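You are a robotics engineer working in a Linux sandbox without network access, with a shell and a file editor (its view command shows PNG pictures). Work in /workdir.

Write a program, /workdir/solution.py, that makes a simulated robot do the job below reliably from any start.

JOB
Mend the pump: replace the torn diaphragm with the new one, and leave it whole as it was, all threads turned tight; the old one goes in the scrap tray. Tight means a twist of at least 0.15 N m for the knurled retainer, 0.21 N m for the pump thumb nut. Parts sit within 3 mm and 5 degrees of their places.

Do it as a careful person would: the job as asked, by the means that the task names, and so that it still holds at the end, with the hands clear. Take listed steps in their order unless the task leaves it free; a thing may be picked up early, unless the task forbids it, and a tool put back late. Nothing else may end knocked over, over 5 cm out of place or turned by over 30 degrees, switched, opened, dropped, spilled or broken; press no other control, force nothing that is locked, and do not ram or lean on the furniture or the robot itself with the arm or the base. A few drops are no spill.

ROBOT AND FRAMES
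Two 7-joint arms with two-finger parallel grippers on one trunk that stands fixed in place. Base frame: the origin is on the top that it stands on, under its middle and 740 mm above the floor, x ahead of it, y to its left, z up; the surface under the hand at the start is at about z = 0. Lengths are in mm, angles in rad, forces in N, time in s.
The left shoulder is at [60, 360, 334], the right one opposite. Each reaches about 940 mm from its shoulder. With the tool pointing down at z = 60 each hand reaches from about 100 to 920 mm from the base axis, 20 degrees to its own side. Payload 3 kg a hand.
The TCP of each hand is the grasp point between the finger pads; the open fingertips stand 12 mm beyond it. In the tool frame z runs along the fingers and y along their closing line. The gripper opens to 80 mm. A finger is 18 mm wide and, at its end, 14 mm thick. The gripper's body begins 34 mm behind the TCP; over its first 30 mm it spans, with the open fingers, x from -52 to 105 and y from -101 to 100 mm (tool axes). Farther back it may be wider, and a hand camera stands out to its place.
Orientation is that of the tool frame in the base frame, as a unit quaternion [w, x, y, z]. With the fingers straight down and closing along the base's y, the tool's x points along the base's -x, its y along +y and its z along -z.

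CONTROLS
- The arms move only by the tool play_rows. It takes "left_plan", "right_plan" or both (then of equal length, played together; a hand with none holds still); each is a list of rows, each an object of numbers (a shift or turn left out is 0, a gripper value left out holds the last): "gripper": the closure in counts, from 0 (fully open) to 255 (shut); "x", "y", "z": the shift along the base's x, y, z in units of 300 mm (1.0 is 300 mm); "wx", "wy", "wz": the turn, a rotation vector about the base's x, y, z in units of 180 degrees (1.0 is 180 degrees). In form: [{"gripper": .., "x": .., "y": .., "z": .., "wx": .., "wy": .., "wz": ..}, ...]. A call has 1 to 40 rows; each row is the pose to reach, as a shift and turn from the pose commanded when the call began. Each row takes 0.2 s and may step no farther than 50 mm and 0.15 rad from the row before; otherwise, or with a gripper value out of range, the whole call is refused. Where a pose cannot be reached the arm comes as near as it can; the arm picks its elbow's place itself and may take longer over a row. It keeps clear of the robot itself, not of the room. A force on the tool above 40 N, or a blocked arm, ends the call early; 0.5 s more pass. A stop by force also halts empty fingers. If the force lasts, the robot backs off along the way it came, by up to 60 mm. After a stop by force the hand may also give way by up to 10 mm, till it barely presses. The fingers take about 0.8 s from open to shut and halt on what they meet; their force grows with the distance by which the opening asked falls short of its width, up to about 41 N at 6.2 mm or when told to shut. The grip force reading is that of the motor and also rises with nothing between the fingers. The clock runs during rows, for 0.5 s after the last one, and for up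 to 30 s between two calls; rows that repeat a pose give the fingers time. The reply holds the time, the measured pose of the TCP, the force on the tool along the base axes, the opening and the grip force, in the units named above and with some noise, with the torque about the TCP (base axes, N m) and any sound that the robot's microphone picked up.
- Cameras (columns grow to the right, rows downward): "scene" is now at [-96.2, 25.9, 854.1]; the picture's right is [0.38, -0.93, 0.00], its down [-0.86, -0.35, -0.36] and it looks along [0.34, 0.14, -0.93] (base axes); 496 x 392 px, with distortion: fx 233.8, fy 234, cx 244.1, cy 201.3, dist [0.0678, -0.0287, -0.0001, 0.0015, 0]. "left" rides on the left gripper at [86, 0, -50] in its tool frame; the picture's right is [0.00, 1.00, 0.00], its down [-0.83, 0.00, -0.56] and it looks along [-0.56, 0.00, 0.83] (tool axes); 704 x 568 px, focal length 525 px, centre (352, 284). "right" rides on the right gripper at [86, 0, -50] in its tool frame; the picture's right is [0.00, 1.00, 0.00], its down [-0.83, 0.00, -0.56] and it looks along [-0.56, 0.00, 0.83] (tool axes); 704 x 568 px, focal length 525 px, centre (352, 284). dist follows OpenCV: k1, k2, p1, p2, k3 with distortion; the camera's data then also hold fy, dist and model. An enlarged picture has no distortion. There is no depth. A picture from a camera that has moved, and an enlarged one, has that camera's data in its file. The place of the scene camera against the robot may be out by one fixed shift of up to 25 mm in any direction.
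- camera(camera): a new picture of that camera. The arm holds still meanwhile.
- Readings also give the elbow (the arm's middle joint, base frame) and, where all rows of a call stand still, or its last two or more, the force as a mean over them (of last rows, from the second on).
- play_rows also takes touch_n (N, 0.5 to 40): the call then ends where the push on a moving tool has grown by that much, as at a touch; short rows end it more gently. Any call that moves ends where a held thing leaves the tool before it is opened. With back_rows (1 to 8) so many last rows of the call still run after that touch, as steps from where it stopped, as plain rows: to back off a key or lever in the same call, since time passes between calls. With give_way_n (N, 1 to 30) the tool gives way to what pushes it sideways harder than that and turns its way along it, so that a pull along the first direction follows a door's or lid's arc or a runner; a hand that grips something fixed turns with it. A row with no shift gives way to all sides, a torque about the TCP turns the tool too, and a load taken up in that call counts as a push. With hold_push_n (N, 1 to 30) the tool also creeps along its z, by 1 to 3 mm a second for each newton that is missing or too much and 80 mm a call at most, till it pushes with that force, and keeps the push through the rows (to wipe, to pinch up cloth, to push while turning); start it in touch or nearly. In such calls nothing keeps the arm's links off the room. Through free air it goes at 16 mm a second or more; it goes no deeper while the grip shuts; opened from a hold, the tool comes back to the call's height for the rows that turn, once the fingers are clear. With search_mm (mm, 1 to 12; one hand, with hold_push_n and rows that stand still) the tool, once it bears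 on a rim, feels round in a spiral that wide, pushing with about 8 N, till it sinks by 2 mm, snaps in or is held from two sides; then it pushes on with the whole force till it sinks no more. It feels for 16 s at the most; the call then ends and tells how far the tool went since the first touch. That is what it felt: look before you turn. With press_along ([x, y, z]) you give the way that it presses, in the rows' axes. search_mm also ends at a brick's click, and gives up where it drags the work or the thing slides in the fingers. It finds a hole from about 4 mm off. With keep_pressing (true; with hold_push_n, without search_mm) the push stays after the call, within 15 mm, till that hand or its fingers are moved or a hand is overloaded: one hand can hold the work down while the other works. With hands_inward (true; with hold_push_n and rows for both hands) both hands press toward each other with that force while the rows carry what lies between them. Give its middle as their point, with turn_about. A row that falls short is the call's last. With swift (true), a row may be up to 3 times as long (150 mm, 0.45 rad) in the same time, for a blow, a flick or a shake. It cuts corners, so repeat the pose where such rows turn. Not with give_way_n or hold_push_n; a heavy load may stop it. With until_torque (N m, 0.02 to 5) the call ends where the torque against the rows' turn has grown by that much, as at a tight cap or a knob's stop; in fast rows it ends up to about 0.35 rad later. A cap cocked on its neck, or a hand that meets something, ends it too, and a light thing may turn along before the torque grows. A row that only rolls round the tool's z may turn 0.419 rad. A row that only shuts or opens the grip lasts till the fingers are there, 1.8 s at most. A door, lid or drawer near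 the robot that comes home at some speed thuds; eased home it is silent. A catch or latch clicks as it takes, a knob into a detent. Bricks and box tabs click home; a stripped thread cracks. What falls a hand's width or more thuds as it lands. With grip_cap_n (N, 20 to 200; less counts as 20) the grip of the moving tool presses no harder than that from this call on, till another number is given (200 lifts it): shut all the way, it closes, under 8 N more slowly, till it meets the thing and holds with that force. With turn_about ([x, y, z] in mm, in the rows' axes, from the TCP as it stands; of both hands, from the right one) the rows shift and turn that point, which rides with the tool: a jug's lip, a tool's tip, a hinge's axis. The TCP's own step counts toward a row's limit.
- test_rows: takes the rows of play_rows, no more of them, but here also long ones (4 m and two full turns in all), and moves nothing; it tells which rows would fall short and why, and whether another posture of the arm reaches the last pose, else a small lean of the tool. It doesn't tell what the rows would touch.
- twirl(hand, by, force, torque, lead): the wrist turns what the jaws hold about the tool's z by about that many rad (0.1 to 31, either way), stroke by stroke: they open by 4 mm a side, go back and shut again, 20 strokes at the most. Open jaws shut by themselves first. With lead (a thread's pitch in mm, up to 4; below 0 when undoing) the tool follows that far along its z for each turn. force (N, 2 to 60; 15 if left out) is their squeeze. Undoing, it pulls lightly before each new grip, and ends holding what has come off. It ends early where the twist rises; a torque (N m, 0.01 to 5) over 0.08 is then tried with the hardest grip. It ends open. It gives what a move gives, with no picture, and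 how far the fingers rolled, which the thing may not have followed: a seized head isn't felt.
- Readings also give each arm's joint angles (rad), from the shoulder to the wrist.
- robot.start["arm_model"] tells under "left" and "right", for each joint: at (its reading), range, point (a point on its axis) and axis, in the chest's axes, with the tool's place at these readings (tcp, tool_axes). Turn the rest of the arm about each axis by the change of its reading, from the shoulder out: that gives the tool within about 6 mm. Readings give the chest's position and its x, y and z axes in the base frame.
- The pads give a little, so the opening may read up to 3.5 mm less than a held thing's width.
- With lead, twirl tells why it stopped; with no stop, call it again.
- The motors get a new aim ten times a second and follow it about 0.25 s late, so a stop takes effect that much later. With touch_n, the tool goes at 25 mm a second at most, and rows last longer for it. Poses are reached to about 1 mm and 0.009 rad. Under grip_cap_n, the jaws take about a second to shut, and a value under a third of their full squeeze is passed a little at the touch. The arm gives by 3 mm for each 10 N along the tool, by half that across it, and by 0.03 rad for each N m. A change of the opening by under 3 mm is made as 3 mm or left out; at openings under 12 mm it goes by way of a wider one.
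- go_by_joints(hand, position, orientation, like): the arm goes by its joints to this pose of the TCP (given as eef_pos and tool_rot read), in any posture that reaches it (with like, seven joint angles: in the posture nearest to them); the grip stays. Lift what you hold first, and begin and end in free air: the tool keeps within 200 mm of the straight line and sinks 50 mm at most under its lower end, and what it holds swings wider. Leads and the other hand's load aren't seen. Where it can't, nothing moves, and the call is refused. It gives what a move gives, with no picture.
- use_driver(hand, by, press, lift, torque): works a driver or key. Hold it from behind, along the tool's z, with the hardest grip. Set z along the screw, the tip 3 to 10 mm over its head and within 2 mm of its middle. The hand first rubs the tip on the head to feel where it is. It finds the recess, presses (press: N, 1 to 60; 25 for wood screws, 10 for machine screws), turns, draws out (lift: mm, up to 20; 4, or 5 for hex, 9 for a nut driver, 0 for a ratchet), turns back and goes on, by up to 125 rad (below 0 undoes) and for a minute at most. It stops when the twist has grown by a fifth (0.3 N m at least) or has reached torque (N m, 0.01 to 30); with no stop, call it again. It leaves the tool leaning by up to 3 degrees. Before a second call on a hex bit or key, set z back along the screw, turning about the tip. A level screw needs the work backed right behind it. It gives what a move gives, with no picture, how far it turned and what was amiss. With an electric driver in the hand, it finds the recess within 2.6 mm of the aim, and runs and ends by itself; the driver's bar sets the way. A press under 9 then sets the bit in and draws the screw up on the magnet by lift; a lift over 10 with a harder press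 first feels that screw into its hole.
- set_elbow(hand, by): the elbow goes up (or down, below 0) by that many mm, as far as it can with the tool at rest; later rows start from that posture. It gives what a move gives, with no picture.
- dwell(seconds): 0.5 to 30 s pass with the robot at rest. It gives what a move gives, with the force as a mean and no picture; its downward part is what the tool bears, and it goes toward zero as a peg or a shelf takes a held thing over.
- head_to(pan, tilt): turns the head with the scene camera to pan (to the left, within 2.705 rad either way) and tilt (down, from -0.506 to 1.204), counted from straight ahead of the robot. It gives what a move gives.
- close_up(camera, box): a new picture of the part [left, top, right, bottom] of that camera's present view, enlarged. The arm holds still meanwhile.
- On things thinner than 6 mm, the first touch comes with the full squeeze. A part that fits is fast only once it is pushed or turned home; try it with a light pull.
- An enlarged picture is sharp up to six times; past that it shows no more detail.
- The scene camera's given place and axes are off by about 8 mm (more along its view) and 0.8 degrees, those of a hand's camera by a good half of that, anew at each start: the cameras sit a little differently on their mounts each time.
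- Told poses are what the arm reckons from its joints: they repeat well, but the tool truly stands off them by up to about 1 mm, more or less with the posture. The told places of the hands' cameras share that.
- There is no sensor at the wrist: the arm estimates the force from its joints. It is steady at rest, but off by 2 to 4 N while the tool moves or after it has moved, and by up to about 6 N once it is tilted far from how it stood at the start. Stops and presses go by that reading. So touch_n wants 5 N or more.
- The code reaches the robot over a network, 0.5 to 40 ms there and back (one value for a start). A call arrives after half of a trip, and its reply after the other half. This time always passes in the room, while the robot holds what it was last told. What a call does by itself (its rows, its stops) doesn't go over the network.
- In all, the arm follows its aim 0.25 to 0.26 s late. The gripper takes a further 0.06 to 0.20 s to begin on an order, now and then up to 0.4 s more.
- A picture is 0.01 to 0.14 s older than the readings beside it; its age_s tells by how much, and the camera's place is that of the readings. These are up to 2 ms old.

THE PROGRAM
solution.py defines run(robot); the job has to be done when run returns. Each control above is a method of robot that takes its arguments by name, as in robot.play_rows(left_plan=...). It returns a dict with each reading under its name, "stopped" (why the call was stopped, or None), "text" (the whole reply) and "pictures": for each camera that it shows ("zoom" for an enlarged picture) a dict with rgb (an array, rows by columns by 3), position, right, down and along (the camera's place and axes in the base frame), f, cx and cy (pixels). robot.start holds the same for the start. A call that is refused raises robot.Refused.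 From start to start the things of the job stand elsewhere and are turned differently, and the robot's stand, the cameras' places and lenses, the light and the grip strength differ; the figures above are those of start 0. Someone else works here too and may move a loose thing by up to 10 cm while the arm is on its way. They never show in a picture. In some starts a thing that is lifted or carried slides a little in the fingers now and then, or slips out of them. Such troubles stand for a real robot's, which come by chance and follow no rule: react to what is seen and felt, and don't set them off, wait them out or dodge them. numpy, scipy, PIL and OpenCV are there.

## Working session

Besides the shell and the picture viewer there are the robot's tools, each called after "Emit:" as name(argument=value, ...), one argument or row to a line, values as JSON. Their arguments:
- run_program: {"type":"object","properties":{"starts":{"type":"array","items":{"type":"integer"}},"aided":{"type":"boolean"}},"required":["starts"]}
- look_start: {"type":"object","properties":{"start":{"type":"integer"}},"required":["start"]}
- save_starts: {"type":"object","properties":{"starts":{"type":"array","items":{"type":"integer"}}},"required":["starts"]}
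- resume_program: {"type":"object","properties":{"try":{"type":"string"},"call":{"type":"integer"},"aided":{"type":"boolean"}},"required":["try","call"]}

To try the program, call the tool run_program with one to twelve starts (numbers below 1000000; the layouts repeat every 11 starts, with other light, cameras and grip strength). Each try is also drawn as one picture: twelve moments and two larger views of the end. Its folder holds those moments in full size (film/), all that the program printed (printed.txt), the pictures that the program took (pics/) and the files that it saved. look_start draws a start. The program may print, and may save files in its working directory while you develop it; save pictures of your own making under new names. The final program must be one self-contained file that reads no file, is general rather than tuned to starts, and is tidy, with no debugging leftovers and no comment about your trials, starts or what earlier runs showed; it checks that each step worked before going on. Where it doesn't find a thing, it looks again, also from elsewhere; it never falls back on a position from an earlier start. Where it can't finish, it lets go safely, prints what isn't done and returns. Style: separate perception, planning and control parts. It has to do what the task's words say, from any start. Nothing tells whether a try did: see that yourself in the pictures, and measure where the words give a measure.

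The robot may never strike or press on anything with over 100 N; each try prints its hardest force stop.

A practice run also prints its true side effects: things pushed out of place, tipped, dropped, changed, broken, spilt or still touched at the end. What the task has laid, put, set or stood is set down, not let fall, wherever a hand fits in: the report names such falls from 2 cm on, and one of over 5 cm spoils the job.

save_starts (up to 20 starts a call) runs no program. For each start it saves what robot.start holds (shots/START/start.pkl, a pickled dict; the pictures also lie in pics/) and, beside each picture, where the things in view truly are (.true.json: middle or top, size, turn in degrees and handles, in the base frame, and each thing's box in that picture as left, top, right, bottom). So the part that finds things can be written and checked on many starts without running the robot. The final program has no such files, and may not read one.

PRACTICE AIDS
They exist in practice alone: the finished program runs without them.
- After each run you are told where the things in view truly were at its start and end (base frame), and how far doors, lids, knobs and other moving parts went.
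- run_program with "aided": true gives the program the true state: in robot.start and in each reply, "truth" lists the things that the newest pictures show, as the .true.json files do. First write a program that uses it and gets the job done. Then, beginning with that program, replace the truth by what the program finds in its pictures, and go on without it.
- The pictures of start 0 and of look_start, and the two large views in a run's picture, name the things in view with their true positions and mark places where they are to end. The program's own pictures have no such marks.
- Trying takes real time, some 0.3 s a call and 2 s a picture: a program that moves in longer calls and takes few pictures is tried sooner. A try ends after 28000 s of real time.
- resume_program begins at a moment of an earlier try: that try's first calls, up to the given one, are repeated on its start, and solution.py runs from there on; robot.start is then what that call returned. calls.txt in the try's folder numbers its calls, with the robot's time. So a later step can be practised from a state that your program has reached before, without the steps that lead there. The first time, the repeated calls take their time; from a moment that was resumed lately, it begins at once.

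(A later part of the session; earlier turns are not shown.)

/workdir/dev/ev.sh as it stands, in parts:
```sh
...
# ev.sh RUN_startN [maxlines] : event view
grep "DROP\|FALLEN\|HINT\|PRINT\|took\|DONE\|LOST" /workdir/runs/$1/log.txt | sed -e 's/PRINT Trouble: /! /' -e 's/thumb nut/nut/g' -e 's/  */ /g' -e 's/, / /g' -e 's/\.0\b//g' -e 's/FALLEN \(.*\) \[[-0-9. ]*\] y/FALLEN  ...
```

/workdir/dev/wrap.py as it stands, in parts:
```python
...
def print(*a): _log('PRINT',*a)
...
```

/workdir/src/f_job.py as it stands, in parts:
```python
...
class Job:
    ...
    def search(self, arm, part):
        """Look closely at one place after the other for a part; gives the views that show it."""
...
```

Emit:
run_program(
  starts=[52,53,54,55,56,57,58,59,60,61,62],
)

```text
start 52: the program ran to its end; ended at 1781 s after 847 calls; force stops 0; side effects: none; picture: runs/029_start52/film.png
truly, at the start (base frame, mm): pump body middle [235.0, 79.0, 71.0], turned -83.0 degrees; new diaphragm middle [208.0, 511.0, 22.0], turned -66.0 degrees; chamber plate middle [229.0, 124.0, 90.0], turned -83.0 degrees; valve plate middle [229.0, 124.0, 102.0], turned -83.0 degrees; head gasket middle [229.0, 124.0, 109.0], turned -83.0 degrees; pump head middle [220.0, 122.0, 121.0], turned -83.0 degrees; pump thumb nut middle [224.0, 167.0, 139.0], turned -83.0 degrees; pump thumb nut middle [235.0, 80.0, 139.0], turned -83.0 degrees; pump scrap top [127.0, -140.0, 4.0], turned -90.0 degrees; pump leaflet middle [499.0, 214.0, 133.0], turned -78.0 degrees; green hose plug middle [498.0, 692.0, 15.0], turned 0.0 degrees; green hose plug middle [460.0, 692.0, 15.0], turned -179.0 degrees; blue hose plug middle [426.0, 692.0, 15.0], turned -179.0 degrees; blue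 hose plug middle [388.0, 692.0, 15.0], turned -177.0 degrees
truly, at the end (base frame, mm): pump body middle [236.0, 79.0, 71.0], turned -83.0 degrees; new diaphragm middle [231.0, 124.0, 80.0], turned -81.0 degrees; chamber plate middle [230.0, 124.0, 90.0], turned -84.0 degrees; valve plate middle [230.0, 124.0, 102.0], turned -84.0 degrees; head gasket middle [230.0, 124.0, 109.0], turned -84.0 degrees; pump head middle [221.0, 122.0, 121.0], turned -84.0 degrees; pump thumb nut middle [225.0, 167.0, 139.0], turned -17.0 degrees; pump thumb nut middle [236.0, 80.0, 139.0], turned -18.0 degrees; torn diaphragm middle [129.0, -131.0, 6.0], turned -164.0 degrees; pump scrap top [127.0, -140.0, 4.0], turned -90.0 degrees; teal t-shirt middle [353.0, -387.0, 36.0], its own corners (two of the hem, then the upper outer ends) [[357.0, -467.0, 5.0], [349.0, -394.0, 5.0], [451.0, -338.0, 5.0], [276.0, -442.0, 5.0]], the middle of its top edge [376.0, -303.0, 9.0], 20% lying open; soft goods tote middle [362.0, -390.0, 45.0], turned -90.0 degrees; red hose plug middle [316.0, 692.0, 15.0], turned 0.0 degrees; red hose plug middle [354.0, 692.0, 15.0], turned -180.0 degrees; yellow hose plug middle [282.0, 692.0, 15.0], turned -178.0 degrees; blue hose plug middle [388.0, 692.0, 15.0], turned -177.0 degrees

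start 53: the program ran to its end; ended at 1929 s after 924 calls; force stops 3, the hardest at 40 N; side effects: none; picture: runs/029_start53/film.png
truly, at the start (base frame, mm): pump body middle [188.0, 119.0, 71.0], turned -120.0 degrees; new diaphragm middle [221.0, 490.0, 22.0], turned -97.0 degrees; chamber plate middle [210.0, 159.0, 90.0], turned -120.0 degrees; valve plate middle [210.0, 159.0, 102.0], turned -120.0 degrees; head gasket middle [210.0, 159.0, 109.0], turned -120.0 degrees; pump head middle [201.0, 164.0, 121.0], turned -120.0 degrees; pump thumb nut middle [232.0, 197.0, 139.0], turned -120.0 degrees; pump thumb nut middle [188.0, 120.0, 139.0], turned -120.0 degrees; pump scrap top [151.0, -109.0, 4.0], turned -106.0 degrees; pump leaflet middle [498.0, 192.0, 133.0], turned -87.0 degrees; green hose plug middle [460.0, 692.0, 15.0], turned -179.0 degrees; blue hose plug middle [426.0, 692.0, 15.0], turned -179.0 degrees; green hose plug middle [498.0, 692.0, 15.0], turned 0.0 degrees; blue hose plug middle [388.0, 692.0, 15.0], turned -177.0 degrees; red hose plug middle [354.0, 692.0, 15.0], turned -180.0 degrees; green hose middle [479.0, 783.0, 11.0]
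truly, at the end (base frame, mm): pump body middle [214.0, 87.0, 71.0], turned -106.0 degrees; new diaphragm middle [226.0, 129.0, 80.0], turned -161.0 degrees; chamber plate middle [226.0, 130.0, 90.0], turned -106.0 degrees; valve plate middle [226.0, 130.0, 102.0], turned -106.0 degrees; head gasket middle [226.0, 130.0, 109.0], turned -106.0 degrees; pump head middle [216.0, 133.0, 121.0], turned -106.0 degrees; knurled retainer middle [226.0, 130.0, 88.0], turned -24.0 degrees; pump thumb nut middle [238.0, 172.0, 139.0], turned -154.0 degrees; pump thumb nut middle [214.0, 88.0, 139.0], turned -40.0 degrees; torn diaphragm middle [158.0, -98.0, 6.0], turned -146.0 degrees; pump scrap top [151.0, -109.0, 4.0], turned -106.0 degrees; teal t-shirt middle [353.0, -387.0, 36.0], its own corners (two of the hem, then the upper outer ends) [[357.0, -467.0, 5.0], [349.0, -394.0, 5.0], [451.0, -338.0, 5.0], [276.0, -442.0, 5.0]], the middle of its top edge [376.0, -303.0, 9.0], 20% lying open; soft goods tote middle [362.0, -390.0, 45.0], turned -90.0 degrees; red hose plug middle [354.0, 692.0, 15.0], turned -180.0 degrees; blue hose plug middle [388.0, 692.0, 15.0], turned -177.0 degrees; blue hose plug middle [426.0, 692.0, 15.0], turned -179.0 degrees

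start 54: the program ran to its end; ended at 1998 s after 979 calls; force stops 2, the hardest at 60 N; side effects: none; picture: runs/029_start54/film.png
truly, at the start (base frame, mm): pump body middle [207.0, 282.0, 71.0], turned -95.0 degrees; chamber plate middle [211.0, 327.0, 90.0], turned -95.0 degrees; valve plate middle [211.0, 327.0, 102.0], turned -95.0 degrees; head gasket middle [211.0, 327.0, 109.0], turned -95.0 degrees; pump head middle [201.0, 328.0, 121.0], turned -95.0 degrees; pump thumb nut middle [215.0, 371.0, 139.0], turned -95.0 degrees; pump thumb nut middle [207.0, 283.0, 139.0], turned -95.0 degrees; pump scrap top [153.0, -134.0, 4.0], turned -98.0 degrees; pump leaflet middle [457.0, 220.0, 133.0], turned -93.0 degrees; blue hose plug middle [426.0, 692.0, 15.0], turned -179.0 degrees; blue hose plug middle [388.0, 692.0, 15.0], turned -177.0 degrees; green hose plug middle [460.0, 692.0, 15.0], turned -179.0 degrees; green hose plug middle [498.0, 692.0, 15.0], turned 0.0 degrees
truly, at the end (base frame, mm): pump body middle [214.0, 68.0, 71.0], turned -57.0 degrees; new diaphragm middle [189.0, 105.0, 80.0], turned 54.0 degrees; chamber plate middle [189.0, 105.0, 90.0], turned -57.0 degrees; valve plate middle [189.0, 106.0, 102.0], turned -57.0 degrees; head gasket middle [189.0, 105.0, 109.0], turned -57.0 degrees; pump head middle [181.0, 99.0, 121.0], turned -57.0 degrees; knurled retainer middle [189.0, 105.0, 89.0], turned 31.0 degrees; pump thumb nut middle [165.0, 142.0, 139.0], turned 163.0 degrees; pump thumb nut middle [213.0, 69.0, 139.0], turned 56.0 degrees; torn diaphragm middle [150.0, -124.0, 6.0], turned -151.0 degrees; pump scrap top [149.0, -133.0, 4.0], turned -100.0 degrees; teal t-shirt middle [335.0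, -379.0, 36.0], its own corners (two of the hem, then the upper outer ends) [[341.0, -458.0, 5.0], [332.0, -386.0, 5.0], [433.0, -327.0, 5.0], [260.0, -436.0, 5.0]], the middle of its top edge [357.0, -294.0, 9.0], 21% lying open; soft goods tote middle [345.0, -382.0, 45.0], turned -89.0 degrees; blue hose plug middle [388.0, 692.0, 15.0], turned -177.0 degrees; blue hose plug middle [426.0, 692.0, 15.0], turned -179.0 degrees; green hose plug middle [460.0, 692.0, 15.0], turned -179.0 degrees

start 55: the program ran to its end; ended at 6501 s after 2963 calls; force stops 3, the hardest at 40 N; side effects: none; picture: runs/029_start55/film.png
truly, at the start (base frame, mm): pump body middle [163.0, 174.0, 71.0], turned -131.0 degrees; chamber plate middle [192.0, 208.0, 90.0], turned -131.0 degrees; valve plate middle [192.0, 208.0, 102.0], turned -131.0 degrees; head gasket middle [192.0, 208.0, 109.0], turned -131.0 degrees; pump head middle [185.0, 214.0, 121.0], turned -131.0 degrees; pump thumb nut middle [221.0, 241.0, 139.0], turned -131.0 degrees; pump thumb nut middle [163.0, 175.0, 139.0], turned -131.0 degrees; pump leaflet middle [443.0, 209.0, 133.0], turned -76.0 degrees
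truly, at the end (base frame, mm): pump body middle [191.0, 155.0, 71.0], turned -144.0 degrees; new diaphragm middle [227.0, 181.0, 80.0], turned 171.0 degrees; chamber plate middle [227.0, 182.0, 90.0], turned -144.0 degrees; valve plate middle [228.0, 182.0, 102.0], turned -144.0 degrees; head gasket middle [227.0, 182.0, 109.0], turned -144.0 degrees; pump head middle [221.0, 190.0, 121.0], turned -144.0 degrees; pump thumb nut middle [263.0, 208.0, 139.0], turned 2.0 degrees; pump thumb nut middle [192.0, 156.0, 139.0], turned -7.0 degrees; torn diaphragm middle [164.0, -52.0, 6.0], turned 170.0 degrees; pump scrap top [160.0, -63.0, 4.0], turned -120.0 degrees; teal t-shirt middle [353.0, -337.0, 36.0], its own corners (two of the hem, then the upper outer ends) [[357.0, -416.0, 5.0], [349.0, -344.0, 5.0], [451.0, -288.0, 5.0], [276.0, -392.0, 5.0]], the middle of its top edge [376.0, -253.0, 9.0], 20% lying open; soft goods tote middle [362.0, -340.0, 45.0], turned -90.0 degrees; red hose plug middle [316.0, 742.0, 15.0], turned 0.0 degrees; red hose plug middle [354.0, 742.0, 15.0], turned -180.0 degrees; yellow hose plug middle [282.0, 742.0, 15.0], turned -178.0 degrees; blue hose plug middle [388.0, 742.0, 15.0], turned -177.0 degrees

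start 56: the program ran to its end; ended at 1404 s after 670 calls; force stops 0; side effects: none; picture: runs/029_start56/film.png
truly, at the start (base frame, mm): pump body middle [144.0, 142.0, 71.0], turned -76.0 degrees; chamber plate middle [133.0, 185.0, 90.0], turned -76.0 degrees; head gasket middle [133.0, 185.0, 109.0], turned -76.0 degrees; pump head middle [123.0, 183.0, 121.0], turned -76.0 degrees; pump thumb nut middle [123.0, 228.0, 139.0], turned -76.0 degrees; pump thumb nut middle [144.0, 143.0, 139.0], turned -76.0 degrees; pump scrap top [182.0, -117.0, 4.0], turned -102.0 degrees; pump leaflet middle [478.0, 218.0, 133.0], turned -80.0 degrees
truly, at the end (base frame, mm): pump body middle [143.0, 142.0, 71.0], turned -76.0 degrees; new diaphragm middle [131.0, 185.0, 80.0], turned 92.0 degrees; chamber plate middle [132.0, 186.0, 90.0], turned -76.0 degrees; valve plate middle [132.0, 186.0, 102.0], turned -76.0 degrees; head gasket middle [132.0, 186.0, 109.0], turned -76.0 degrees; pump head middle [122.0, 183.0, 121.0], turned -76.0 degrees; knurled retainer middle [132.0, 185.0, 88.0], turned -26.0 degrees; pump thumb nut middle [121.0, 228.0, 139.0], turned -121.0 degrees; pump thumb nut middle [143.0, 143.0, 139.0], turned -12.0 degrees; torn diaphragm middle [187.0, -108.0, 6.0], turned -151.0 degrees; pump scrap top [182.0, -117.0, 4.0], turned -102.0 degrees; teal t-shirt middle [353.0, -387.0, 36.0], its own corners (two of the hem, then the upper outer ends) [[357.0, -466.0, 5.0], [349.0, -394.0, 5.0], [451.0, -338.0, 5.0], [276.0, -442.0, 5.0]], the middle of its top edge [376.0, -303.0, 9.0], 20% lying open; soft goods tote middle [362.0, -390.0, 45.0], turned -90.0 degrees; red hose plug middle [316.0, 692.0, 15.0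], turned 0.0 degrees; red hose plug middle [354.0, 692.0, 15.0], turned -180.0 degrees; yellow hose plug middle [282.0, 692.0, 15.0], turned -178.0 degrees

start 57: the program ran to its end; ended at 2037 s after 954 calls; force stops 0; side effects: none; picture: runs/029_start57/film.png
truly, at the start (base frame, mm): pump body middle [176.0, 100.0, 71.0], turned -60.0 degrees; chamber plate middle [154.0, 139.0, 90.0], turned -60.0 degrees; head gasket middle [154.0, 139.0, 109.0], turned -60.0 degrees; pump head middle [145.0, 134.0, 121.0], turned -60.0 degrees; pump thumb nut middle [132.0, 177.0, 139.0], turned -60.0 degrees; pump thumb nut middle [175.0, 101.0, 139.0], turned -60.0 degrees; pump scrap top [136.0, -129.0, 4.0], turned -119.0 degrees; pump leaflet middle [480.0, 223.0, 133.0], turned -79.0 degrees; blue hose plug middle [426.0, 692.0, 15.0], turned -179.0 degrees; green hose plug middle [460.0, 692.0, 15.0], turned -179.0 degrees; blue hose plug middle [388.0, 692.0, 15.0], turned -177.0 degrees; green hose plug middle [498.0, 692.0, 15.0], turned 0.0 degrees; green hose middle [479.0, 784.0, 11.0]; blue hose middle [407.0, 784.0, 11.0]; sensor hose board middle [362.0, 766.0, 4.0], turned -90.0 degrees
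truly, at the end (base frame, mm): pump body middle [176.0, 101.0, 71.0], turned -61.0 degrees; new diaphragm middle [154.0, 140.0, 80.0], turned -102.0 degrees; chamber plate middle [155.0, 140.0, 90.0], turned -61.0 degrees; head gasket middle [154.0, 140.0, 109.0], turned -61.0 degrees; pump head middle [146.0, 135.0, 121.0], turned -61.0 degrees; pump thumb nut middle [133.0, 178.0, 139.0], turned -104.0 degrees; pump thumb nut middle [176.0, 102.0, 139.0], turned 10.0 degrees; torn diaphragm middle [140.0, -120.0, 6.0], turned -166.0 degrees; pump scrap top [136.0, -129.0, 4.0], turned -119.0 degrees; teal t-shirt middle [353.0, -387.0, 36.0], its own corners (two of the hem, then the upper outer ends) [[357.0, -466.0, 5.0], [349.0, -394.0, 5.0], [451.0, -338.0, 5.0], [276.0, -442.0, 5.0]], the middle of its top edge [376.0, -303.0, 9.0], 20% lying open; soft goods tote middle [362.0, -390.0, 45.0], turned -90.0 degrees; sensor hose board middle [362.0, 766.0, 4.0], turned -90.0 degrees; red hose middle [335.0, 784.0, 11.0]; yellow hose middle [262.0, 783.0, 11.0]; blue hose middle [407.0, 784.0, 11.0]; green hose middle [479.0, 784.0, 11.0]

start 58: the program ran to its end; ended at 209 s after 154 calls; force stops 0; side effects: none; picture: runs/029_start58/film.png
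truly, at the start (base frame, mm): pump body middle [226.0, 144.0, 71.0], turned -47.0 degrees; new diaphragm middle [234.0, 503.0, 22.0], turned -76.0 degrees; chamber plate middle [195.0, 177.0, 90.0], turned -47.0 degrees; valve plate middle [195.0, 177.0, 102.0], turned -47.0 degrees; head gasket middle [195.0, 177.0, 109.0], turned -47.0 degrees; pump head middle [188.0, 170.0, 121.0], turned -47.0 degrees; pump thumb nut middle [165.0, 209.0, 139.0], turned -47.0 degrees; pump thumb nut middle [225.0, 145.0, 139.0], turned -47.0 degrees; pump scrap top [129.0, -132.0, 4.0], turned -97.0 degrees; pump leaflet middle [505.0, 194.0, 133.0], turned -94.0 degrees; blue hose plug middle [388.0, 692.0, 15.0], turned -177.0 degrees; blue hose plug middle [426.0, 692.0, 15.0], turned -179.0 degrees; red hose plug middle [354.0, 692.0, 15.0], turned -180.0 degrees; green hose plug middle [460.0, 692.0, 15.0], turned -179.0 degrees; green hose plug middle [498.0, 692.0, 15.0], turned 0.0 degrees; spares board middle [190.0, 534.0, 14.0], turned -76.0 degrees
truly, at the end (base frame, mm): pump body middle [235.0, 72.0, 71.0], turned -61.0 degrees; new diaphragm middle [234.0, 503.0, 22.0], turned -76.0 degrees; chamber plate middle [213.0, 112.0, 90.0], turned -61.0 degrees; valve plate middle [213.0, 112.0, 103.0], turned -61.0 degrees; head gasket middle [213.0, 112.0, 109.0], turned -61.0 degrees; pump head middle [204.0, 107.0, 121.0], turned -61.0 degrees; pump thumb nut middle [192.0, 150.0, 139.0], turned -61.0 degrees; teal t-shirt middle [353.0, -387.0, 36.0], its own corners (two of the hem, then the upper outer ends) [[357.0, -466.0, 5.0], [349.0, -394.0, 5.0], [451.0, -338.0, 5.0], [276.0, -442.0, 5.0]], the middle of its top edge [376.0, -303.0, 9.0], 20%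 lying open; soft goods tote middle [362.0, -390.0, 45.0], turned -90.0 degrees; red hose plug middle [354.0, 692.0, 15.0], turned -180.0 degrees; blue hose plug middle [388.0, 692.0, 15.0], turned -177.0 degrees; blue hose plug middle [426.0, 692.0, 15.0], turned -179.0 degrees; green hose plug middle [460.0, 692.0, 15.0], turned -179.0 degrees; spares board middle [190.0, 534.0, 14.0], turned -76.0 degrees; sensor hose board middle [362.0, 766.0, 4.0], turned -90.0 degrees; red hose middle [335.0, 784.0, 11.0]

start 59: the program ran to its end; ended at 2049 s after 958 calls; force stops 1, the hardest at 40 N; side effects: none; picture: runs/029_start59/film.png
truly, at the start (base frame, mm): pump body middle [112.0, 191.0, 71.0], turned -150.0 degrees; new diaphragm middle [182.0, 499.0, 22.0], turned -94.0 degrees; chamber plate middle [151.0, 214.0, 90.0], turned -150.0 degrees; valve plate middle [151.0, 214.0, 102.0], turned -150.0 degrees; head gasket middle [151.0, 214.0, 109.0], turned -150.0 degrees; pump head middle [146.0, 223.0, 121.0], turned -150.0 degrees; pump thumb nut middle [189.0, 236.0, 139.0], turned -150.0 degrees; pump thumb nut middle [113.0, 192.0, 139.0], turned -150.0 degrees; pump scrap top [184.0, -112.0, 4.0], turned -73.0 degrees; pump leaflet middle [488.0, 170.0, 133.0], turned -90.0 degrees; green hose plug middle [460.0, 692.0, 15.0], turned -179.0 degrees; blue hose plug middle [426.0, 692.0, 15.0], turned -179.0 degrees; green hose plug middle [498.0, 692.0, 15.0], turned 0.0 degrees; blue hose plug middle [388.0, 692.0, 15.0], turned -177.0 degrees
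truly, at the end (base frame, mm): pump body middle [112.0, 192.0, 71.0], turned -150.0 degrees; new diaphragm middle [150.0, 214.0, 80.0], turned 12.0 degrees; chamber plate middle [150.0, 214.0, 90.0], turned -150.0 degrees; valve plate middle [150.0, 214.0, 102.0], turned -150.0 degrees; head gasket middle [150.0, 214.0, 109.0], turned -150.0 degrees; pump head middle [145.0, 223.0, 121.0], turned -150.0 degrees; knurled retainer middle [151.0, 214.0, 88.0], turned -88.0 degrees; pump thumb nut middle [189.0, 236.0, 139.0], turned 106.0 degrees; pump thumb nut middle [113.0, 192.0, 139.0], turned 29.0 degrees; torn diaphragm middle [164.0, -115.0, 6.0], turned -139.0 degrees; pump scrap top [162.0, -126.0, 4.0], turned -60.0 degrees; teal t-shirt middle [353.0, -387.0, 36.0], its own corners (two of the hem, then the upper outer ends) [[357.0, -467.0, 5.0], [349.0, -394.0, 5.0], [451.0, -338.0, 5.0], [276.0, -442.0, 5.0]], the middle of its top edge [376.0, -303.0, 9.0], 20% lying open; soft goods tote middle [362.0, -390.0, 45.0], turned -90.0 degrees; blue hose plug middle [388.0, 692.0, 15.0], turned -177.0 degrees; blue hose plug middle [426.0, 692.0, 15.0], turned -179.0 degrees; green hose plug middle [460.0, 692.0, 15.0], turned -179.0 degrees

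start 60: the program ran to its end; ended at 1168 s after 609 calls; force stops 0; side effects: pump scrap was pushed out of place; picture: runs/029_start60/film.png
truly, at the start (base frame, mm): pump body middle [161.0, 175.0, 71.0], turned -106.0 degrees; new diaphragm middle [232.0, 508.0, 22.0], turned -86.0 degrees; chamber plate middle [173.0, 218.0, 90.0], turned -106.0 degrees; valve plate middle [173.0, 218.0, 102.0], turned -106.0 degrees; head gasket middle [173.0, 218.0, 109.0], turned -106.0 degrees; pump head middle [164.0, 221.0, 121.0], turned -106.0 degrees; pump thumb nut middle [186.0, 260.0, 139.0], turned -106.0 degrees; pump thumb nut middle [161.0, 176.0, 139.0], turned -106.0 degrees; pump scrap top [144.0, -67.0, 4.0], turned -100.0 degrees; pump leaflet middle [443.0, 269.0, 133.0], turned -84.0 degrees; blue hose plug middle [426.0, 742.0, 15.0], turned -179.0 degrees; green hose plug middle [460.0, 742.0, 15.0], turned -179.0 degrees; blue hose plug middle [388.0, 742.0, 15.0], turned -177.0 degrees; green hose plug middle [498.0, 742.0, 15.0], turned 0.0 degrees; spares board middle [194.0, 546.0, 14.0], turned -86.0 degrees
truly, at the end (base frame, mm): pump body middle [257.0, 74.0, 71.0], turned -72.0 degrees; new diaphragm middle [232.0, 508.0, 22.0], turned -86.0 degrees; chamber plate middle [243.0, 117.0, 90.0], turned -72.0 degrees; valve plate middle [243.0, 117.0, 102.0], turned -72.0 degrees; head gasket middle [243.0, 117.0, 109.0], turned -72.0 degrees; pump head middle [211.0, -16.0, 14.0], turned -73.0 degrees; pump thumb nut middle [368.0, -29.0, 9.0], turned -88.0 degrees; pump thumb nut middle [289.0, -100.0, 9.0], turned -110.0 degrees; pump scrap top [90.0, -109.0, 4.0], turned -119.0 degrees; teal t-shirt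 middle [353.0, -337.0, 36.0], its own corners (two of the hem, then the upper outer ends) [[357.0, -416.0, 5.0], [349.0, -344.0, 5.0], [451.0, -288.0, 5.0], [276.0, -392.0, 5.0]], the middle of its top edge [376.0, -253.0, 9.0], 20% lying open; soft goods tote middle [362.0, -340.0, 45.0], turned -90.0 degrees; blue hose plug middle [388.0, 742.0, 15.0], turned -177.0 degrees; blue hose plug middle [426.0, 742.0, 15.0], turned -179.0 degrees; spares board middle [194.0, 546.0, 14.0], turned -86.0 degrees; green hose plug middle [460.0, 742.0, 15.0], turned -179.0 degrees; green hose plug middle [498.0, 742.0, 15.0], turned 0.0 degrees

start 61: the program ran to its end; ended at 248 s after 199 calls; force stops 0; side effects: none; picture: runs/029_start61/film.png
truly, at the start (base frame, mm): pump body middle [206.0, 155.0, 71.0], turned -52.0 degrees; new diaphragm middle [210.0, 470.0, 22.0], turned -110.0 degrees; chamber plate middle [178.0, 190.0, 90.0], turned -52.0 degrees; valve plate middle [178.0, 190.0, 102.0], turned -52.0 degrees; head gasket middle [178.0, 190.0, 109.0], turned -52.0 degrees; pump head middle [170.0, 184.0, 121.0], turned -52.0 degrees; pump thumb nut middle [151.0, 224.0, 139.0], turned -52.0 degrees; pump thumb nut middle [205.0, 155.0, 139.0], turned -52.0 degrees; pump leaflet middle [485.0, 188.0, 133.0], turned -86.0 degrees; blue hose plug middle [426.0, 692.0, 15.0], turned -179.0 degrees; green hose plug middle [460.0, 692.0, 15.0], turned -179.0 degrees; blue hose plug middle [388.0, 692.0, 15.0], turned -177.0 degrees; green hose plug middle [498.0, 692.0, 15.0], turned 0.0 degrees; red hose plug middle [354.0, 692.0, 15.0], turned -180.0 degrees; red hose plug middle [316.0, 692.0, 15.0], turned 0.0 degrees
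truly, at the end (base frame, mm): teal t-shirt middle [353.0, -387.0, 36.0], its own corners (two of the hem, then the upper outer ends) [[357.0, -466.0, 5.0], [349.0, -394.0, 5.0], [451.0, -338.0, 5.0], [276.0, -442.0, 5.0]], the middle of its top edge [376.0, -303.0, 9.0], 20% lying open; soft goods tote middle [362.0, -390.0, 45.0], turned -90.0 degrees; blue hose plug middle [426.0, 692.0, 15.0], turned -179.0 degrees; green hose plug middle [460.0, 692.0, 15.0], turned -179.0 degrees; sensor hose board middle [362.0, 766.0, 4.0], turned -90.0 degrees; green hose plug middle [498.0, 692.0, 15.0], turned 0.0 degrees; blue hose middle [407.0, 784.0, 11.0]; green hose middle [479.0, 784.0, 11.0]

start 62: the program ran to its end; ended at 2832 s after 1296 calls; force stops 1, the hardest at 40 N; side effects: none; picture: runs/029_start62/film.png
truly, at the start (base frame, mm): pump body middle [147.0, 150.0, 71.0], turned -99.0 degrees; new diaphragm middle [195.0, 464.0, 22.0], turned -103.0 degrees; chamber plate middle [154.0, 195.0, 90.0], turned -99.0 degrees; valve plate middle [154.0, 195.0, 102.0], turned -99.0 degrees; head gasket middle [154.0, 195.0, 109.0], turned -99.0 degrees; pump head middle [144.0, 196.0, 121.0], turned -99.0 degrees; pump thumb nut middle [160.0, 238.0, 139.0], turned -99.0 degrees; pump thumb nut middle [147.0, 151.0, 139.0], turned -99.0 degrees; pump scrap top [155.0, -106.0, 4.0], turned -70.0 degrees; pump leaflet middle [505.0, 159.0, 133.0], turned -84.0 degrees
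truly, at the end (base frame, mm): pump body middle [146.0, 150.0, 71.0], turned -99.0 degrees; new diaphragm middle [153.0, 194.0, 80.0], turned 65.0 degrees; chamber plate middle [153.0, 194.0, 90.0], turned -99.0 degrees; valve plate middle [153.0, 194.0, 102.0], turned -99.0 degrees; head gasket middle [153.0, 194.0, 109.0], turned -99.0 degrees; pump head middle [143.0, 195.0, 121.0], turned -99.0 degrees; knurled retainer middle [153.0, 194.0, 88.0], turned 72.0 degrees; pump thumb nut middle [160.0, 238.0, 139.0], turned 172.0 degrees; pump thumb nut middle [146.0, 151.0, 139.0], turned -6.0 degrees; torn diaphragm middle [152.0, -98.0, 6.0], turned -144.0 degrees; pump scrap top [150.0, -108.0, 4.0], turned -68.0 degrees; teal t-shirt middle [353.0, -387.0, 36.0], its own corners (two of the hem, then the upper outer ends) [[357.0, -466.0, 5.0], [349.0, -394.0, 5.0], [451.0, -338.0, 5.0], [276.0, -442.0, 5.0]], the middle of its top edge [376.0, -303.0, 9.0], 20% lying open; soft goods tote middle [362.0, -390.0, 45.0], turned -90.0 degrees; red hose plug middle [316.0, 692.0, 15.0], turned 0.0 degrees; red hose plug middle [354.0, 692.0, 15.0], turned -180.0 degrees; blue hose plug middle [388.0, 692.0, 15.0], turned -177.0 degrees
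```

```bash
cd /workdir; for s in 52 53 54 55 56 57 58 59 60 61 62; do echo "== $s"; grep "PRINT" runs/029_start$s/log.txt | sed -e 's/PRINT Trouble: /! /' -e 's/thumb nut/nut/g' -e 's/  */ /g' | cut -c1-110 | awk '{k=$0; sub(/^ *[0-9.]* /,"",k); if(k!=p){print}; p=k}' | head -16; done
```

```text
== 52
 1268.7 ! the nut does not get tight.
 1773.5 PRINT The pump is mended.
== 53
 659.5 ! the right arm did not get there: stopped in row 7 (right hand): the force on the tool passed its limi
 985.3 ! the retainer does not get tight.
 1193.1 ! the retainer does not come off.
 1918.1 ! the right arm did not get there: stopped in row 3 (right hand): the force on the tool passed its lim
 1919.0 ! the right arm did not get there: stopped in row 2 (right hand): the force on the tool passed its lim
 1919.8 ! the right arm did not get there: stopped in row 3 (right hand): the held thing left the tool; the co
 1919.8 PRINT Giving up at 19 check the twist of the nut that went wrong too often
== 54
 43.0 ! the right arm did not get there: stopped in row 10 (right hand): the held thing left the tool; the com
 962.9 ! the nut slipped out of the fingers.
 1019.2 ! the nut is held askew.
 1030.6 ! the right arm did not get there: stopped in row 21 (right hand): the arm was blocked (forearm on som
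 1037.3 ! the nut slipped out of the fingers.
 1097.4 ! the nut is held askew.
 1109.7 ! the right arm did not get there: stopped in row 3 (right hand): the arm was blocked; the commanded p
 1118.6 ! the right arm did not get there: stopped in row 3 (right hand): the force on the tool passed its lim
 1133.5 ! the nut may not stand upright yet.
 1564.5 ! the nut does not get tight.
 1973.3 ! the right arm did not get there: stopped in row 3 (right hand): the force on the tool passed its lim
 1976.5 ! the right arm did not get there: stopped in row 10 (right hand): the held thing left the tool; the c
 1988.0 ! the pump has been moved.
 1988.0 PRINT Giving up at 19 check the twist of the nut that went wrong too often
== 55
 679.6 ! the right arm did not get there: stopped in row 8 (right hand): the force on the tool passed its limi
 1282.3 ! the nut does not get tight.
 3700.3 ! the right arm did not get there: stopped in row 10 (right hand): the force on the tool passed its li
 3971.9 ! the nut does not get tight.
 5723.5 ! the right arm did not get there: stopped in row 3 (right hand): the force on the tool passed its lim
 6144.9 ! the nut does not get tight.
 6490.8 PRINT Giving up at 18 check the twist of the nut that went wrong too often
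== 56
 1396.9 PRINT The pump is mended.
== 57
 954.6 ! the retainer does not get tight.
 2029.9 PRINT The pump is mended.
== 58
 168.6 ! the right arm does not reach [193. 151. 146.].
 177.9 ! the right arm does not reach [193. 150. 146.].
 179.5 ! the right arm does not reach [193. 151. 146.].
 200.4 PRINT Giving up at 2 take off the nut that went wrong too often
== 59
 1337.5 ! the right arm did not get there: stopped in row 4 (right hand): the force on the tool passed its lim
 1731.5 ! the nut does not get tight.
 1901.2 ! the pump is not as expected.
 2042.0 PRINT The pump is mended.
== 60
 290.7 ! the pump head slipped out of the fingers.
 347.8 ! the fingers met something on their way down.
 1156.3 PRINT Giving up at 3 take off the pump head that went wrong too often
== 61
 169.9 ! the right arm does not reach [194. 148. 146.].
 181.4 ! the right arm does not reach [193. 147. 146.].
 238.6 PRINT Giving up at 2 take off the nut that went wrong too often
== 62
 950.1 ! the retainer does not get tight.
 1156.9 ! the retainer does not come off.
 1461.0 ! the retainer does not get tight.
 2341.4 ! the right arm did not get there: stopped in row 2 (right hand): the force on the tool passed its lim
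 2824.3 PRINT The pump is mended.
```

```bash
cd /workdir; cat dev/w.sh; grep -n "STEP\|do_up" runs/029_start52/log.txt | sed -n 12,40p | cut -c1-100; . dev/w.sh; w 029_start52 1085 1270 130 200 | grep -v "camera" | awk '{print $1,$5,$6,$7,$8,$9,$10,$11,$12,$13,$14,$15,$16,$17,$18,$19,$20}' | head -110
```

```text
w () 
{ 
    awk -v a=$2 -v b=$3 '$1>=a&&$1<=b' runs/$1/log.txt | grep -v "seek_near\|camera" | sed -e 's/stopped in row \([0-9]*\) ([a-z]* hand): /STOP\1 /' -e 's/the force on the tool changed by as much as was asked[^[]*/touch /' -e 's/  */ /g' -e 's/ play / /' -e 's/, / /g' -e 's/Tz [-0-9.]* //' | cut -c1-${4:-190} | awk '{k=$0; sub(/^ *[0-9.]+ #[0-9]+ /,"",k); if (substr(k,1,40)!=p) print; p=substr(k,1,40)}' | head -${5:-14}
}
440:  639.0 STEP 11 fit the retainer cpu 26
548:  884.8  do_up None turns 6.60
555:  888.2 STEP 12 fit the chamber plate cpu 27
587:  920.4 STEP 13 fit the valve plate cpu 27
618:  949.9 STEP 14 fit the head gasket cpu 28
651:  982.3 STEP 15 fit the pump head cpu 29
686: 1015.6 STEP 16 fit the thumb nut cpu 30
898: 1469.7  do_up None turns 6.40
905: 1474.2 STEP 17 fit the thumb nut cpu 32
958: 1598.2  do_up None turns 6.40
965: 1602.7 STEP 18 check the twist of the thumb nut cpu 33
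987: 1634.6  do_up None turns 6.40
994: 1639.2 STEP 19 check the twist of the thumb nut cpu 33
1027: 1693.6  do_up None turns 6.40
1034: 1698.1 STEP 20 put the pump back in its place cpu 34
1090.4 [226.0 167.9 148.4] y-170.1 t0.2 F [-1.7 -1.7 1.1] w 28.2 [1.353 0.291 -0.086 2.208 0.037
1096.0 [226.0 167.9 148.0] y-169.9 t0.3 F [-0.9 -1.2 0.1] w 27.8 [1.332 0.291 -0.065 2.208 0.024
1101.5 [226.2 167.8 147.2] y-170.1 t0.4 F [-1.1 -1.2 1.2] w 27.8 [1.347 0.295 -0.08 2.206 0.031
1107.2 [225.6 168.0 146.5] y-170.0 t0.3 F [-3.8 0.2 0.1] w 27.8 [1.351 0.295 -0.084 2.208 0.038
1110.6 [226.3 167.5 146.6] y-41.0 t0.3 F [-0.9 -2.5 1.4] w 27.8 [1.025 0.3 0.239 2.211 -0.127
1111.9 u [225.9 167.5 146.4] y-127.0 t0.3 F [-1.1 -0.8 0.0] w 27.8    
1112.8 [225.9 167.5 146.4] y-127.0 t0.3 F [-0.4 -0.8 0.1] w 37.8     
1116.0 [226.2 167.6 146.3] y-40.7 t0.1 F [-0.3 -0.5 0.4] w 27.8     
1117.4 u [225.9 167.6 146.1] y-126.1 t0.2 F [-1.4 -1.4 0.5] w 28.2    
1118.3 [225.9 167.6 146.1] y-126.8 t0.2 F [-0.8 -1.0 1.3] w 38.1     
1121.3 [225.9 168.0 146.0] y-41.2 t0.3 F [0.0 -1.2 0.2] w 28.2     
1124.0 u [225.8 167.7 145.7] y-126.8 t0.3 F [-1.0 -1.7 0.2] w 27.8    
1124.9 [225.9 167.7 145.7] y-126.8 t0.3 F [-0.6 -0.8 -0.8] w 37.8     
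1127.9 [226.3 167.8 146.1] y-40.9 t0.3 F [1.2 2.5 0.7] w 28.2     
1130.0 u [225.6 167.5 146.1] y-126.3 t0.3 F [-0.4 -0.8 0.0] w 27.8    
1130.9 [225.6 167.5 146.1] y-126.8 t0.3 F [-0.1 -1.1 0.5] w 37.8     
1134.4 [225.7 168.1 146.1] y-41.0 t0.1 F [-0.1 1.6 -0.6] w 27.8     
1135.3 u [225.5 168.1 146.2] y-50.3 t0.1 F [-0.3 -2.0 0.0] w 28.2 STOP2 the torque grew
1136.2 [225.6 168.1 146.1] y-49.5 t0.1 F [0.5 -1.1 -1.5] w 37.8     
1138.4 [225.9 167.6 146.2] y-40.5 t0.1 F [-1.1 1.6 0.0] w 27.8     
1140.1 u [225.7 167.9 145.7] y-126.0 t0.3 F [-3.3 1.1 -0.4] w 27.8    
1141.5 [225.7 167.8 145.7] y-126.3 t0.3 F [-1.0 -1.1 -0.4] w 37.8     
1144.8 [226.7 168.3 145.4] y-40.4 t0.2 F [2.8 -1.7 1.9] w 27.5     
1146.3 u [226.3 167.8 145.3] y-93.7 t0.2 F [0.6 -2.4 0.8] w 27.5 STOP3 the torque grew
1147.4 [226.2 167.8 145.2] y-93.1 t0.1 F [-0.2 -1.7 -0.8] w 37.8     
1150.2 [225.4 168.7 146.1] y-40.7 t0.3 F [0.2 2.9 -0.7] w 28.2     
1151.1 u [226.0 168.0 146.1] y-51.4 t0.1 F [1.1 -1.2 0.3] w 27.8 STOP2 the torque grew
1152.0 [226.0 168.0 146.1] y-50.9 t0.1 F [-1.0 -0.5 -0.1] w 37.8     
1154.1 [225.7 168.3 146.2] y-40.7 t0.2 F [-0.8 0.0 0.3] w 27.8     
1155.9 u [225.4 168.4 145.8] y-126.2 t0.3 F [-0.8 -0.5 -0.2] w 28.2    
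1157.0 [225.4 168.4 145.7] y-126.8 t0.4 F [-0.6 -0.8 -0.1] w 38.1     
1160.3 [225.6 168.6 146.3] y-40.6 t0.3 F [0.7 0.6 0.9] w 27.8     
1161.3 u [225.5 168.7 146.3] y-53.4 t0.0 F [0.3 -2.6 0.9] w 27.8 STOP2 the torque grew
1162.4 [225.4 168.7 146.2] y-52.9 t0.0 F [-0.4 -0.9 0.5] w 37.8     
1165.2 [225.5 168.6 146.2] y-40.7 t0.1 F [-1.5 -1.2 1.3] w 27.5     
1166.8 u [225.5 168.8 146.0] y-99.3 t0.4 F [-0.6 -1.6 2.1] w 27.5 STOP4 the torque grew
1167.8 [225.5 168.8 146.0] y-99.2 t0.4 F [-0.2 -0.2 0.5] w 37.8     
1170.3 [225.6 168.5 145.8] y-40.9 t0.3 F [1.0 -1.1 -0.4] w 28.2     
1172.0 u [225.1 168.2 145.4] y-100.2 t0.1 F [-1.6 1.3 0.4] w 27.8 STOP4 the torque grew
1172.9 [225.2 168.2 145.4] y-99.8 t0.3 F [-1.1 0.1 0.4] w 37.8     
1175.6 [226.0 168.4 146.0] y-40.7 t0.2 F [-0.5 0.7 -0.9] w 28.2     
1176.8 u [225.6 168.3 145.8] y-78.4 t0.2 F [-0.3 -1.0 0.6] w 28.2 STOP3 the torque grew
1177.7 [225.6 168.3 145.8] y-77.9 t0.1 F [0.3 -0.4 0.2] w 38.1     
1180.1 [226.0 168.6 145.9] y-40.6 t0.1 F [-2.4 -0.1 -0.3] w 28.2     
1181.3 u [225.7 168.2 145.5] y-81.6 t0.0 F [-1.1 -1.4 -0.6] w 28.2 STOP3 the torque grew
1182.3 [225.6 168.1 145.2] y-81.1 t0.0 F [0.6 -1.3 -0.1] w 38.1     
1184.8 [225.6 168.8 145.9] y-40.2 t0.2 F [0.1 1.6 -0.9] w 28.2     
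1187.4 u [225.0 168.3 145.3] y-126.3 t0.2 F [-3.3 -1.0 -1.1] w 27.8    
1188.3 [226.1 168.3 145.3] y-126.3 t0.1 F [-0.1 -1.5 -0.4] w 37.8     
1191.3 [225.2 169.3 146.2] y-40.5 t0.3 F [1.1 1.2 1.0] w 28.2     
1193.0 u [224.5 168.4 145.7] y-125.7 t0.3 F [-3.1 -0.8 0.8] w 28.2    
1193.9 [225.6 168.2 145.7] y-126.6 t0.1 F [-0.6 -0.9 0.0] w 38.1     
1196.8 [225.3 169.1 146.6] y-40.3 t0.1 F [1.1 -0.4 1.9] w 28.2     
1198.2 u [224.5 168.8 145.8] y-126.0 t0.3 F [-0.6 -0.6 0.1] w 28.2    
1199.1 [224.5 168.8 145.7] y-126.5 t0.3 F [0.3 -1.4 0.5] w 38.1     
1202.2 [224.8 169.3 146.5] y-40.2 t0.3 F [0.8 -0.3 2.1] w 28.2     
1203.9 u [224.6 168.5 146.2] y-83.8 t0.2 F [-0.7 -1.8 1.1] w 28.2 STOP3 the torque grew
1204.8 [224.6 168.4 146.2] y-83.4 t0.1 F [0.0 -1.3 0.4] w 38.1     
1207.3 [225.5 168.9 146.1] y-40.3 t0.2 F [-0.7 -1.1 -0.3] w 28.2     
1209.1 u [224.4 169.7 145.2] y-126.1 t0.2 F [-4.0 -1.3 1.0] w 28.2    
1210.0 [225.4 169.6 145.3] y-126.7 t0.3 F [-1.3 -1.0 0.0] w 37.8     
1212.8 [224.9 169.9 145.9] y-40.4 t0.1 F [-2.0 -4.0 2.1] w 28.2     
1214.9 u [224.9 169.6 145.3] y-126.1 t0.1 F [0.2 -0.7 1.5] w 27.8    
1215.8 [224.9 169.6 145.3] y-126.6 t0.1 F [-0.3 -0.7 1.6] w 37.8     
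1218.7 [224.7 169.8 146.1] y-40.6 t0.0 F [0.7 -0.3 0.3] w 28.2     
1220.9 u [224.9 169.9 145.7] y-126.5 t0.1 F [-0.2 -1.3 0.0] w 27.8    
1221.8 [224.9 169.9 145.7] y-126.6 t0.1 F [0.2 -1.8 -0.1] w 37.8     
1224.6 [225.1 169.8 145.8] y-40.5 t0.2 F [0.1 0.5 0.3] w 27.8     
1226.9 u [225.0 169.9 145.6] y-126.3 t0.3 F [-0.4 -0.9 0.3] w 27.8    
1227.8 [225.0 170.0 145.6] y-126.4 t0.3 F [-0.4 0.2 0.3] w 37.8     
1230.5 [224.8 170.7 145.9] y-40.3 t0.3 F [1.2 0.1 -0.4] w 27.8     
1232.7 u [225.3 169.8 145.8] y-126.3 t0.4 F [-0.8 -1.1 0.7] w 27.8    
1233.6 [225.4 169.8 145.8] y-126.7 t0.3 F [-0.9 -1.5 1.3] w 37.8     
1236.6 [225.3 170.3 146.0] y-40.5 t0.3 F [2.5 3.4 0.5] w 27.8     
1238.2 u [225.6 169.7 145.6] y-100.4 t0.2 F [0.3 -0.3 0.0] w 28.2 STOP4 the torque grew
1239.2 [225.5 169.7 145.5] y-100.4 t0.2 F [-0.4 -0.5 0.0] w 38.1     
1242.5 [225.2 170.6 146.3] y-41.1 t0.2 F [-0.6 -0.7 0.1] w 27.8     
1243.5 u [225.4 170.8 146.2] y-52.7 t0.1 F [0.7 -0.2 0.2] w 27.8 STOP2 the torque grew
1244.4 [225.2 170.9 146.2] y-52.2 t0.1 F [0.7 -0.8 -0.6] w 37.8     
1246.8 [224.5 170.8 146.6] y-40.6 t0.6 F [1.8 3.3 -0.3] w 28.2     
1247.9 u [225.5 170.0 146.3] y-70.2 t0.1 F [3.1 -3.4 -0.3] w 27.8 STOP3 the torque grew
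1249.2 [225.5 170.0 146.2] y-70.2 t0.1 F [0.6 -1.0 0.1] w 37.8     
1251.6 [224.3 171.3 146.2] y-40.9 t0.5 F [-0.6 -0.3 0.7] w 28.2     
1253.3 u [226.0 170.8 145.7] y-126.7 t0.3 F [1.4 -2.8 0.6] w 27.8    
1254.4 [225.0 171.1 145.7] y-126.7 t0.3 F [-0.7 -0.7 0.4] w 37.8     
1257.4 [225.0 171.0 146.0] y-41.0 t0.6 F [0.4 1.9 -0.1] w 27.8     
1258.3 u [225.1 171.4 145.9] y-53.6 t0.3 F [0.2 0.4 0.1] w 28.2 STOP2 the torque grew
1259.2 [225.1 171.4 145.9] y-53.1 t0.3 F [-0.6 0.1 -0.4] w 38.1     
1262.2 [225.0 170.7 146.2] y-40.7 t0.4 F [-1.5 -1.7 0.1] w 27.8     
1263.2 u [225.4 169.7 146.3] y-59.2 t0.2 F [0.5 -2.2 1.2] w 28.2 STOP3 the torque grew
1264.1 [225.2 169.9 146.4] y-58.7 t0.2 F [-1.1 -0.7 0.2] w 38.1     
1266.8 [224.9 170.5 145.7] y-40.5 t0.3 F [0.1 -1.0 -0.4] w 27.8     
1267.7 u [224.4 170.6 145.7] y-53.6 t0.3 F [-0.1 -0.1 0.0] w 27.8 STOP2 the torque grew
1268.7 [224.5 170.6 145.7] y-53.1 t0.3 F [1.2 -0.4 -0.2] w 37.8     
1268.7 thumb nut does not get tight.          
1268.7                
1269.8 [224.4 170.6 145.6] y-53.1 t0.3 F [1.3 -0.5 -0.3] w 59.8     
```

```bash
cd /workdir && cat > dev/tw.py <<'EOF'
import re,sys
def strokes(run):
    L=open(f'/workdir/runs/{run}/log.txt').read().split('\n'); seqs=[]; cur=[]; step=None
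    def g(l):
        m=re.search(r'y(-?[\d.]+) t[\d.]+ F \[(.*?)\] Tz (-?[\d.]+) w ([\d.]+)',l); return None if not m else (float(m[1]),float(m[3]),float(m[4]))
    for i,l in enumerate(L):
        if ' STEP ' in l or 'PRINT' in l or ' do_up ' in l:
            if cur: seqs.append((step,cur,l[8:50])); cur=[]
            if ' STEP ' in l: step=l.split()[2]
        if re.search(r'play r \d+ u ',l):
            a,b,c=g(L[i-1]),g(l),g(L[i+1])
            if a and b and c: cur.append(((a[0]-b[0])%360,a[1],b[1],c[1]))
    return seqs
if __name__=='__main__':
  for run in sys.argv[1:]:
    for step,cur,end in strokes(run):
        print(run[-2:],step,len(cur),end[:28],'|',' '.join('%d%s'%(round(100*(b-c)),'' if t>80 else '*') for t,a,b,c in cur))
EOF
python3 dev/tw.py 029_start52 029_start53 029_start54 029_start56 029_start57 029_start59 029_start62 | cut -c1-200; python3 dev/tw.py 029_start55 | head -5 | cut -c1-200
```

```text
52 11 21  do_up None turns 6.60 | 6 16 13 13* -7 17 18 3* 29 16 7 10 15 15 4* 10 6 24 16 7 25
52 16 30 PRINT Trouble: the thumb nut | -4 42 19 33 -22* 24 -12* -22* 4 -13* -4* -19* -26* -12* 7 43 31 -14* 20 19 15 31 24 -20* -21* -23* 42 -24* -24* -18*
52 16 5  do_up None turns 6.40 | 3 15 28 46 48
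52 17 6  do_up None turns 6.40 | 43 -23* 62 35 53 28
52 18 4  do_up None turns 6.40 | 42 36 44 20
52 19 8  do_up None turns 6.40 | 40 60 45 -1* 48 51 38 51
53 11 30 PRINT Trouble: the retainer  | 11 6 -3 8 4 22* 5 2 3 1 8 8 9 6 -24 7 1 2 -10 -20 -16 0 1 9 20 -8 -1 7 7 11
53 11 10  do_up None turns 6.60 | -1 -19* -1* 9 0* 11 7 20 19 31
53 16 19  do_up None turns 6.40 | -4 -1* 33 11 2 16 -19* -23* 38 30 -11* 15 16 30 -11 37 33 42 22
53 17 4  do_up None turns 6.40 | 23 31 48 63
53 18 9  do_up None turns 6.40 | 3 21 -18* 38 -21 48 21 44 50
53 19 3 PRINT Trouble: the right arm | -15* 39 19
54 11 4  do_up None turns 6.60 | 10 24 33 19
54 16 7  do_up None turns 6.40 | 4 25 -33* 33 27 17 29
54 17 30 PRINT Trouble: the thumb nut | 22 23 5 -9* -28* -17* -19* -20* -21* -13* -31* -8* -27* 32 -3* 22 -23* -27* -20* -18* 29 -6* -1* -28* -31* 24 38 27 -21* 44
54 17 9  do_up None turns 6.40 | -20* 34 6 -14* -25* 41 44 37 30
54 18 17  do_up None turns 6.40 | 2* 36 -32 -18* 32 45 52 -1* -26* -3* 45 13 -26* 14 37 21 53
54 19 13 PRINT Trouble: the right arm | -24* 41 0* -5* -38* 1* -40* 27 -15* -11* 10 40 -18*
56 11 16  do_up None turns 6.60 | 6 7 10 -3 7 10 2 12 19 16 20 -12* 16 18 19 22
56 16 5  do_up None turns 6.40 | -4 17 12 40 48
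56 17 4  do_up None turns 6.40 | 9 42 41 47
56 18 4  do_up None turns 6.40 | 25 32 13 29
56 19 5  do_up None turns 6.40 | -2* 33 35 34 25
57 11 30 PRINT Trouble: the retainer  | -2 14 12 8 13 12 19 13 9 13 -1 10 -8 3 -1 7 -3 9 5 8 16 3 11 12 7 4 14 3 14 16
57 11 13  do_up None turns 6.60 | -2 7 11 5 18 16 12 15 3 13 25 20 21
57 16 5  do_up None turns 6.40 | 5 24 26 22 33
57 17 15  do_up None turns 6.40 | 32 19 23 -2* 29 -6* 33 35 -6* -12* -4* 39 34 38 34
57 18 13  do_up None turns 6.40 | 0* 7 -11* 32 -1* 20 43 38 3* 26 39 23 39
57 19 10  do_up None turns 6.40 | -2* 17 7* 26 31 -2* 25 42 40 29
59 11 27  do_up None turns 6.60 | 7 18 19 11 16 13 -1 -1 15 12 15 10 9 9 16 16 0 18 18 6 18 17 6 17 25 17 13
59 16 7  do_up None turns 6.40 | -9 -1 -7 25 24 24 30
59 17 5 PRINT Trouble: the right arm | -7* -22 5 -8* 27
59 17 7  do_up None turns 6.40 | 2* 13* -11* 31 16 43 24
59 18 30 PRINT Trouble: the thumb nut | 20 -2 7 22 15 5 -9* 19 21 12 24 17 -23* -18* 19 27 -21* -18* 23 -21* 23 8* 31 -22* 36 32 29 2* 10 36
59 18 8  do_up None turns 6.40 | -19* 14 15 15 24 30 21 23
59 19 12  do_up None turns 6.40 | 12 19 -9 -14* 37 37 34 -6* 30 26 20 25
59 19 8  do_up None turns 6.40 | 23 -2* 11 5 27 32 30 25
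62 11 30 PRINT Trouble: the retainer  | -5 13 4 -3 1 7 4 11 -8* 10 13 13 -1 10 3 7 -8 9 3 1 10 7 9 3 -8 3 3 11 15 -6*
62 11 30 PRINT Trouble: the retainer  | 6 10 5 21 15 17 10 15 2 17 19 9 9 15 17 0 2 16 5 8 8 -10 -5 -5 8 -9 -4 2 -19 11
62 11 9  do_up None turns 6.60 | -6 1 -11* 22 2* 9 25 31 22
62 16 19  do_up None turns 6.40 | 2 5 31 -11* 0 -18* 17 -14* 17 -33* -18* -15* 29 -17* 4* 47 44 36 31
62 17 14 PRINT Trouble: the right arm | 23 -1* -5 27 -18* 27 34 -4 8 16 -12* 25 9* 12*
62 17 16  do_up None turns 6.40 | 18 25 -11* -18* -16 -14* 25 20 4 23 14 -11* 35 22 19 26
62 18 16  do_up None turns 6.40 | 30 -18* 21 -18* 28 4* 35 -16* 32 37 31 -13* 29 30 33 26
62 19 10  do_up None turns 6.40 | 37 34 22 -13* 32 -7* 15 19 29 36
55 11 13  do_up None turns 6.60 | -1 13 46 33 -4* 39 16 43 -11* 36 30 37 36
55 16 30 PRINT Trouble: the thumb nut | 3 23 -32 24 -18* 59 -13* 41 51 -25* -9* 42 -24* 17 -24* 18 -25* 14 -19* -3* 43 -45* -23* -26* -29* 36 -20* -25* -9* 7
55 16 30 PRINT Trouble: the thumb nut | -4 2 42 -16* -16* -16* -43* -23* -24* 50 -18* -29* 35 -14* -19* -34* -29* -24* -30* -18* 36 -27* -15* -7* -20* -16* 28 46 39 -19*
55 16 30 PRINT Trouble: the thumb nut | -4 16 30 -25* 22 -27* 41 56 57 -40* -41* -30* 44 -15* -15* 31 6 22 -14* -32* 26 -15* -26* 15 -20* -20* -27* -18* 0 29
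55 16 30 PRINT Trouble: the thumb nut | -3 20 -11* -10* -15* -28* -15* -18* 23 -24* -16* 39 63 55 -21* -30* -19* 26 -13* -33* -5* -24* -21* -36* -39* -24* -7* -36* 15 34
```

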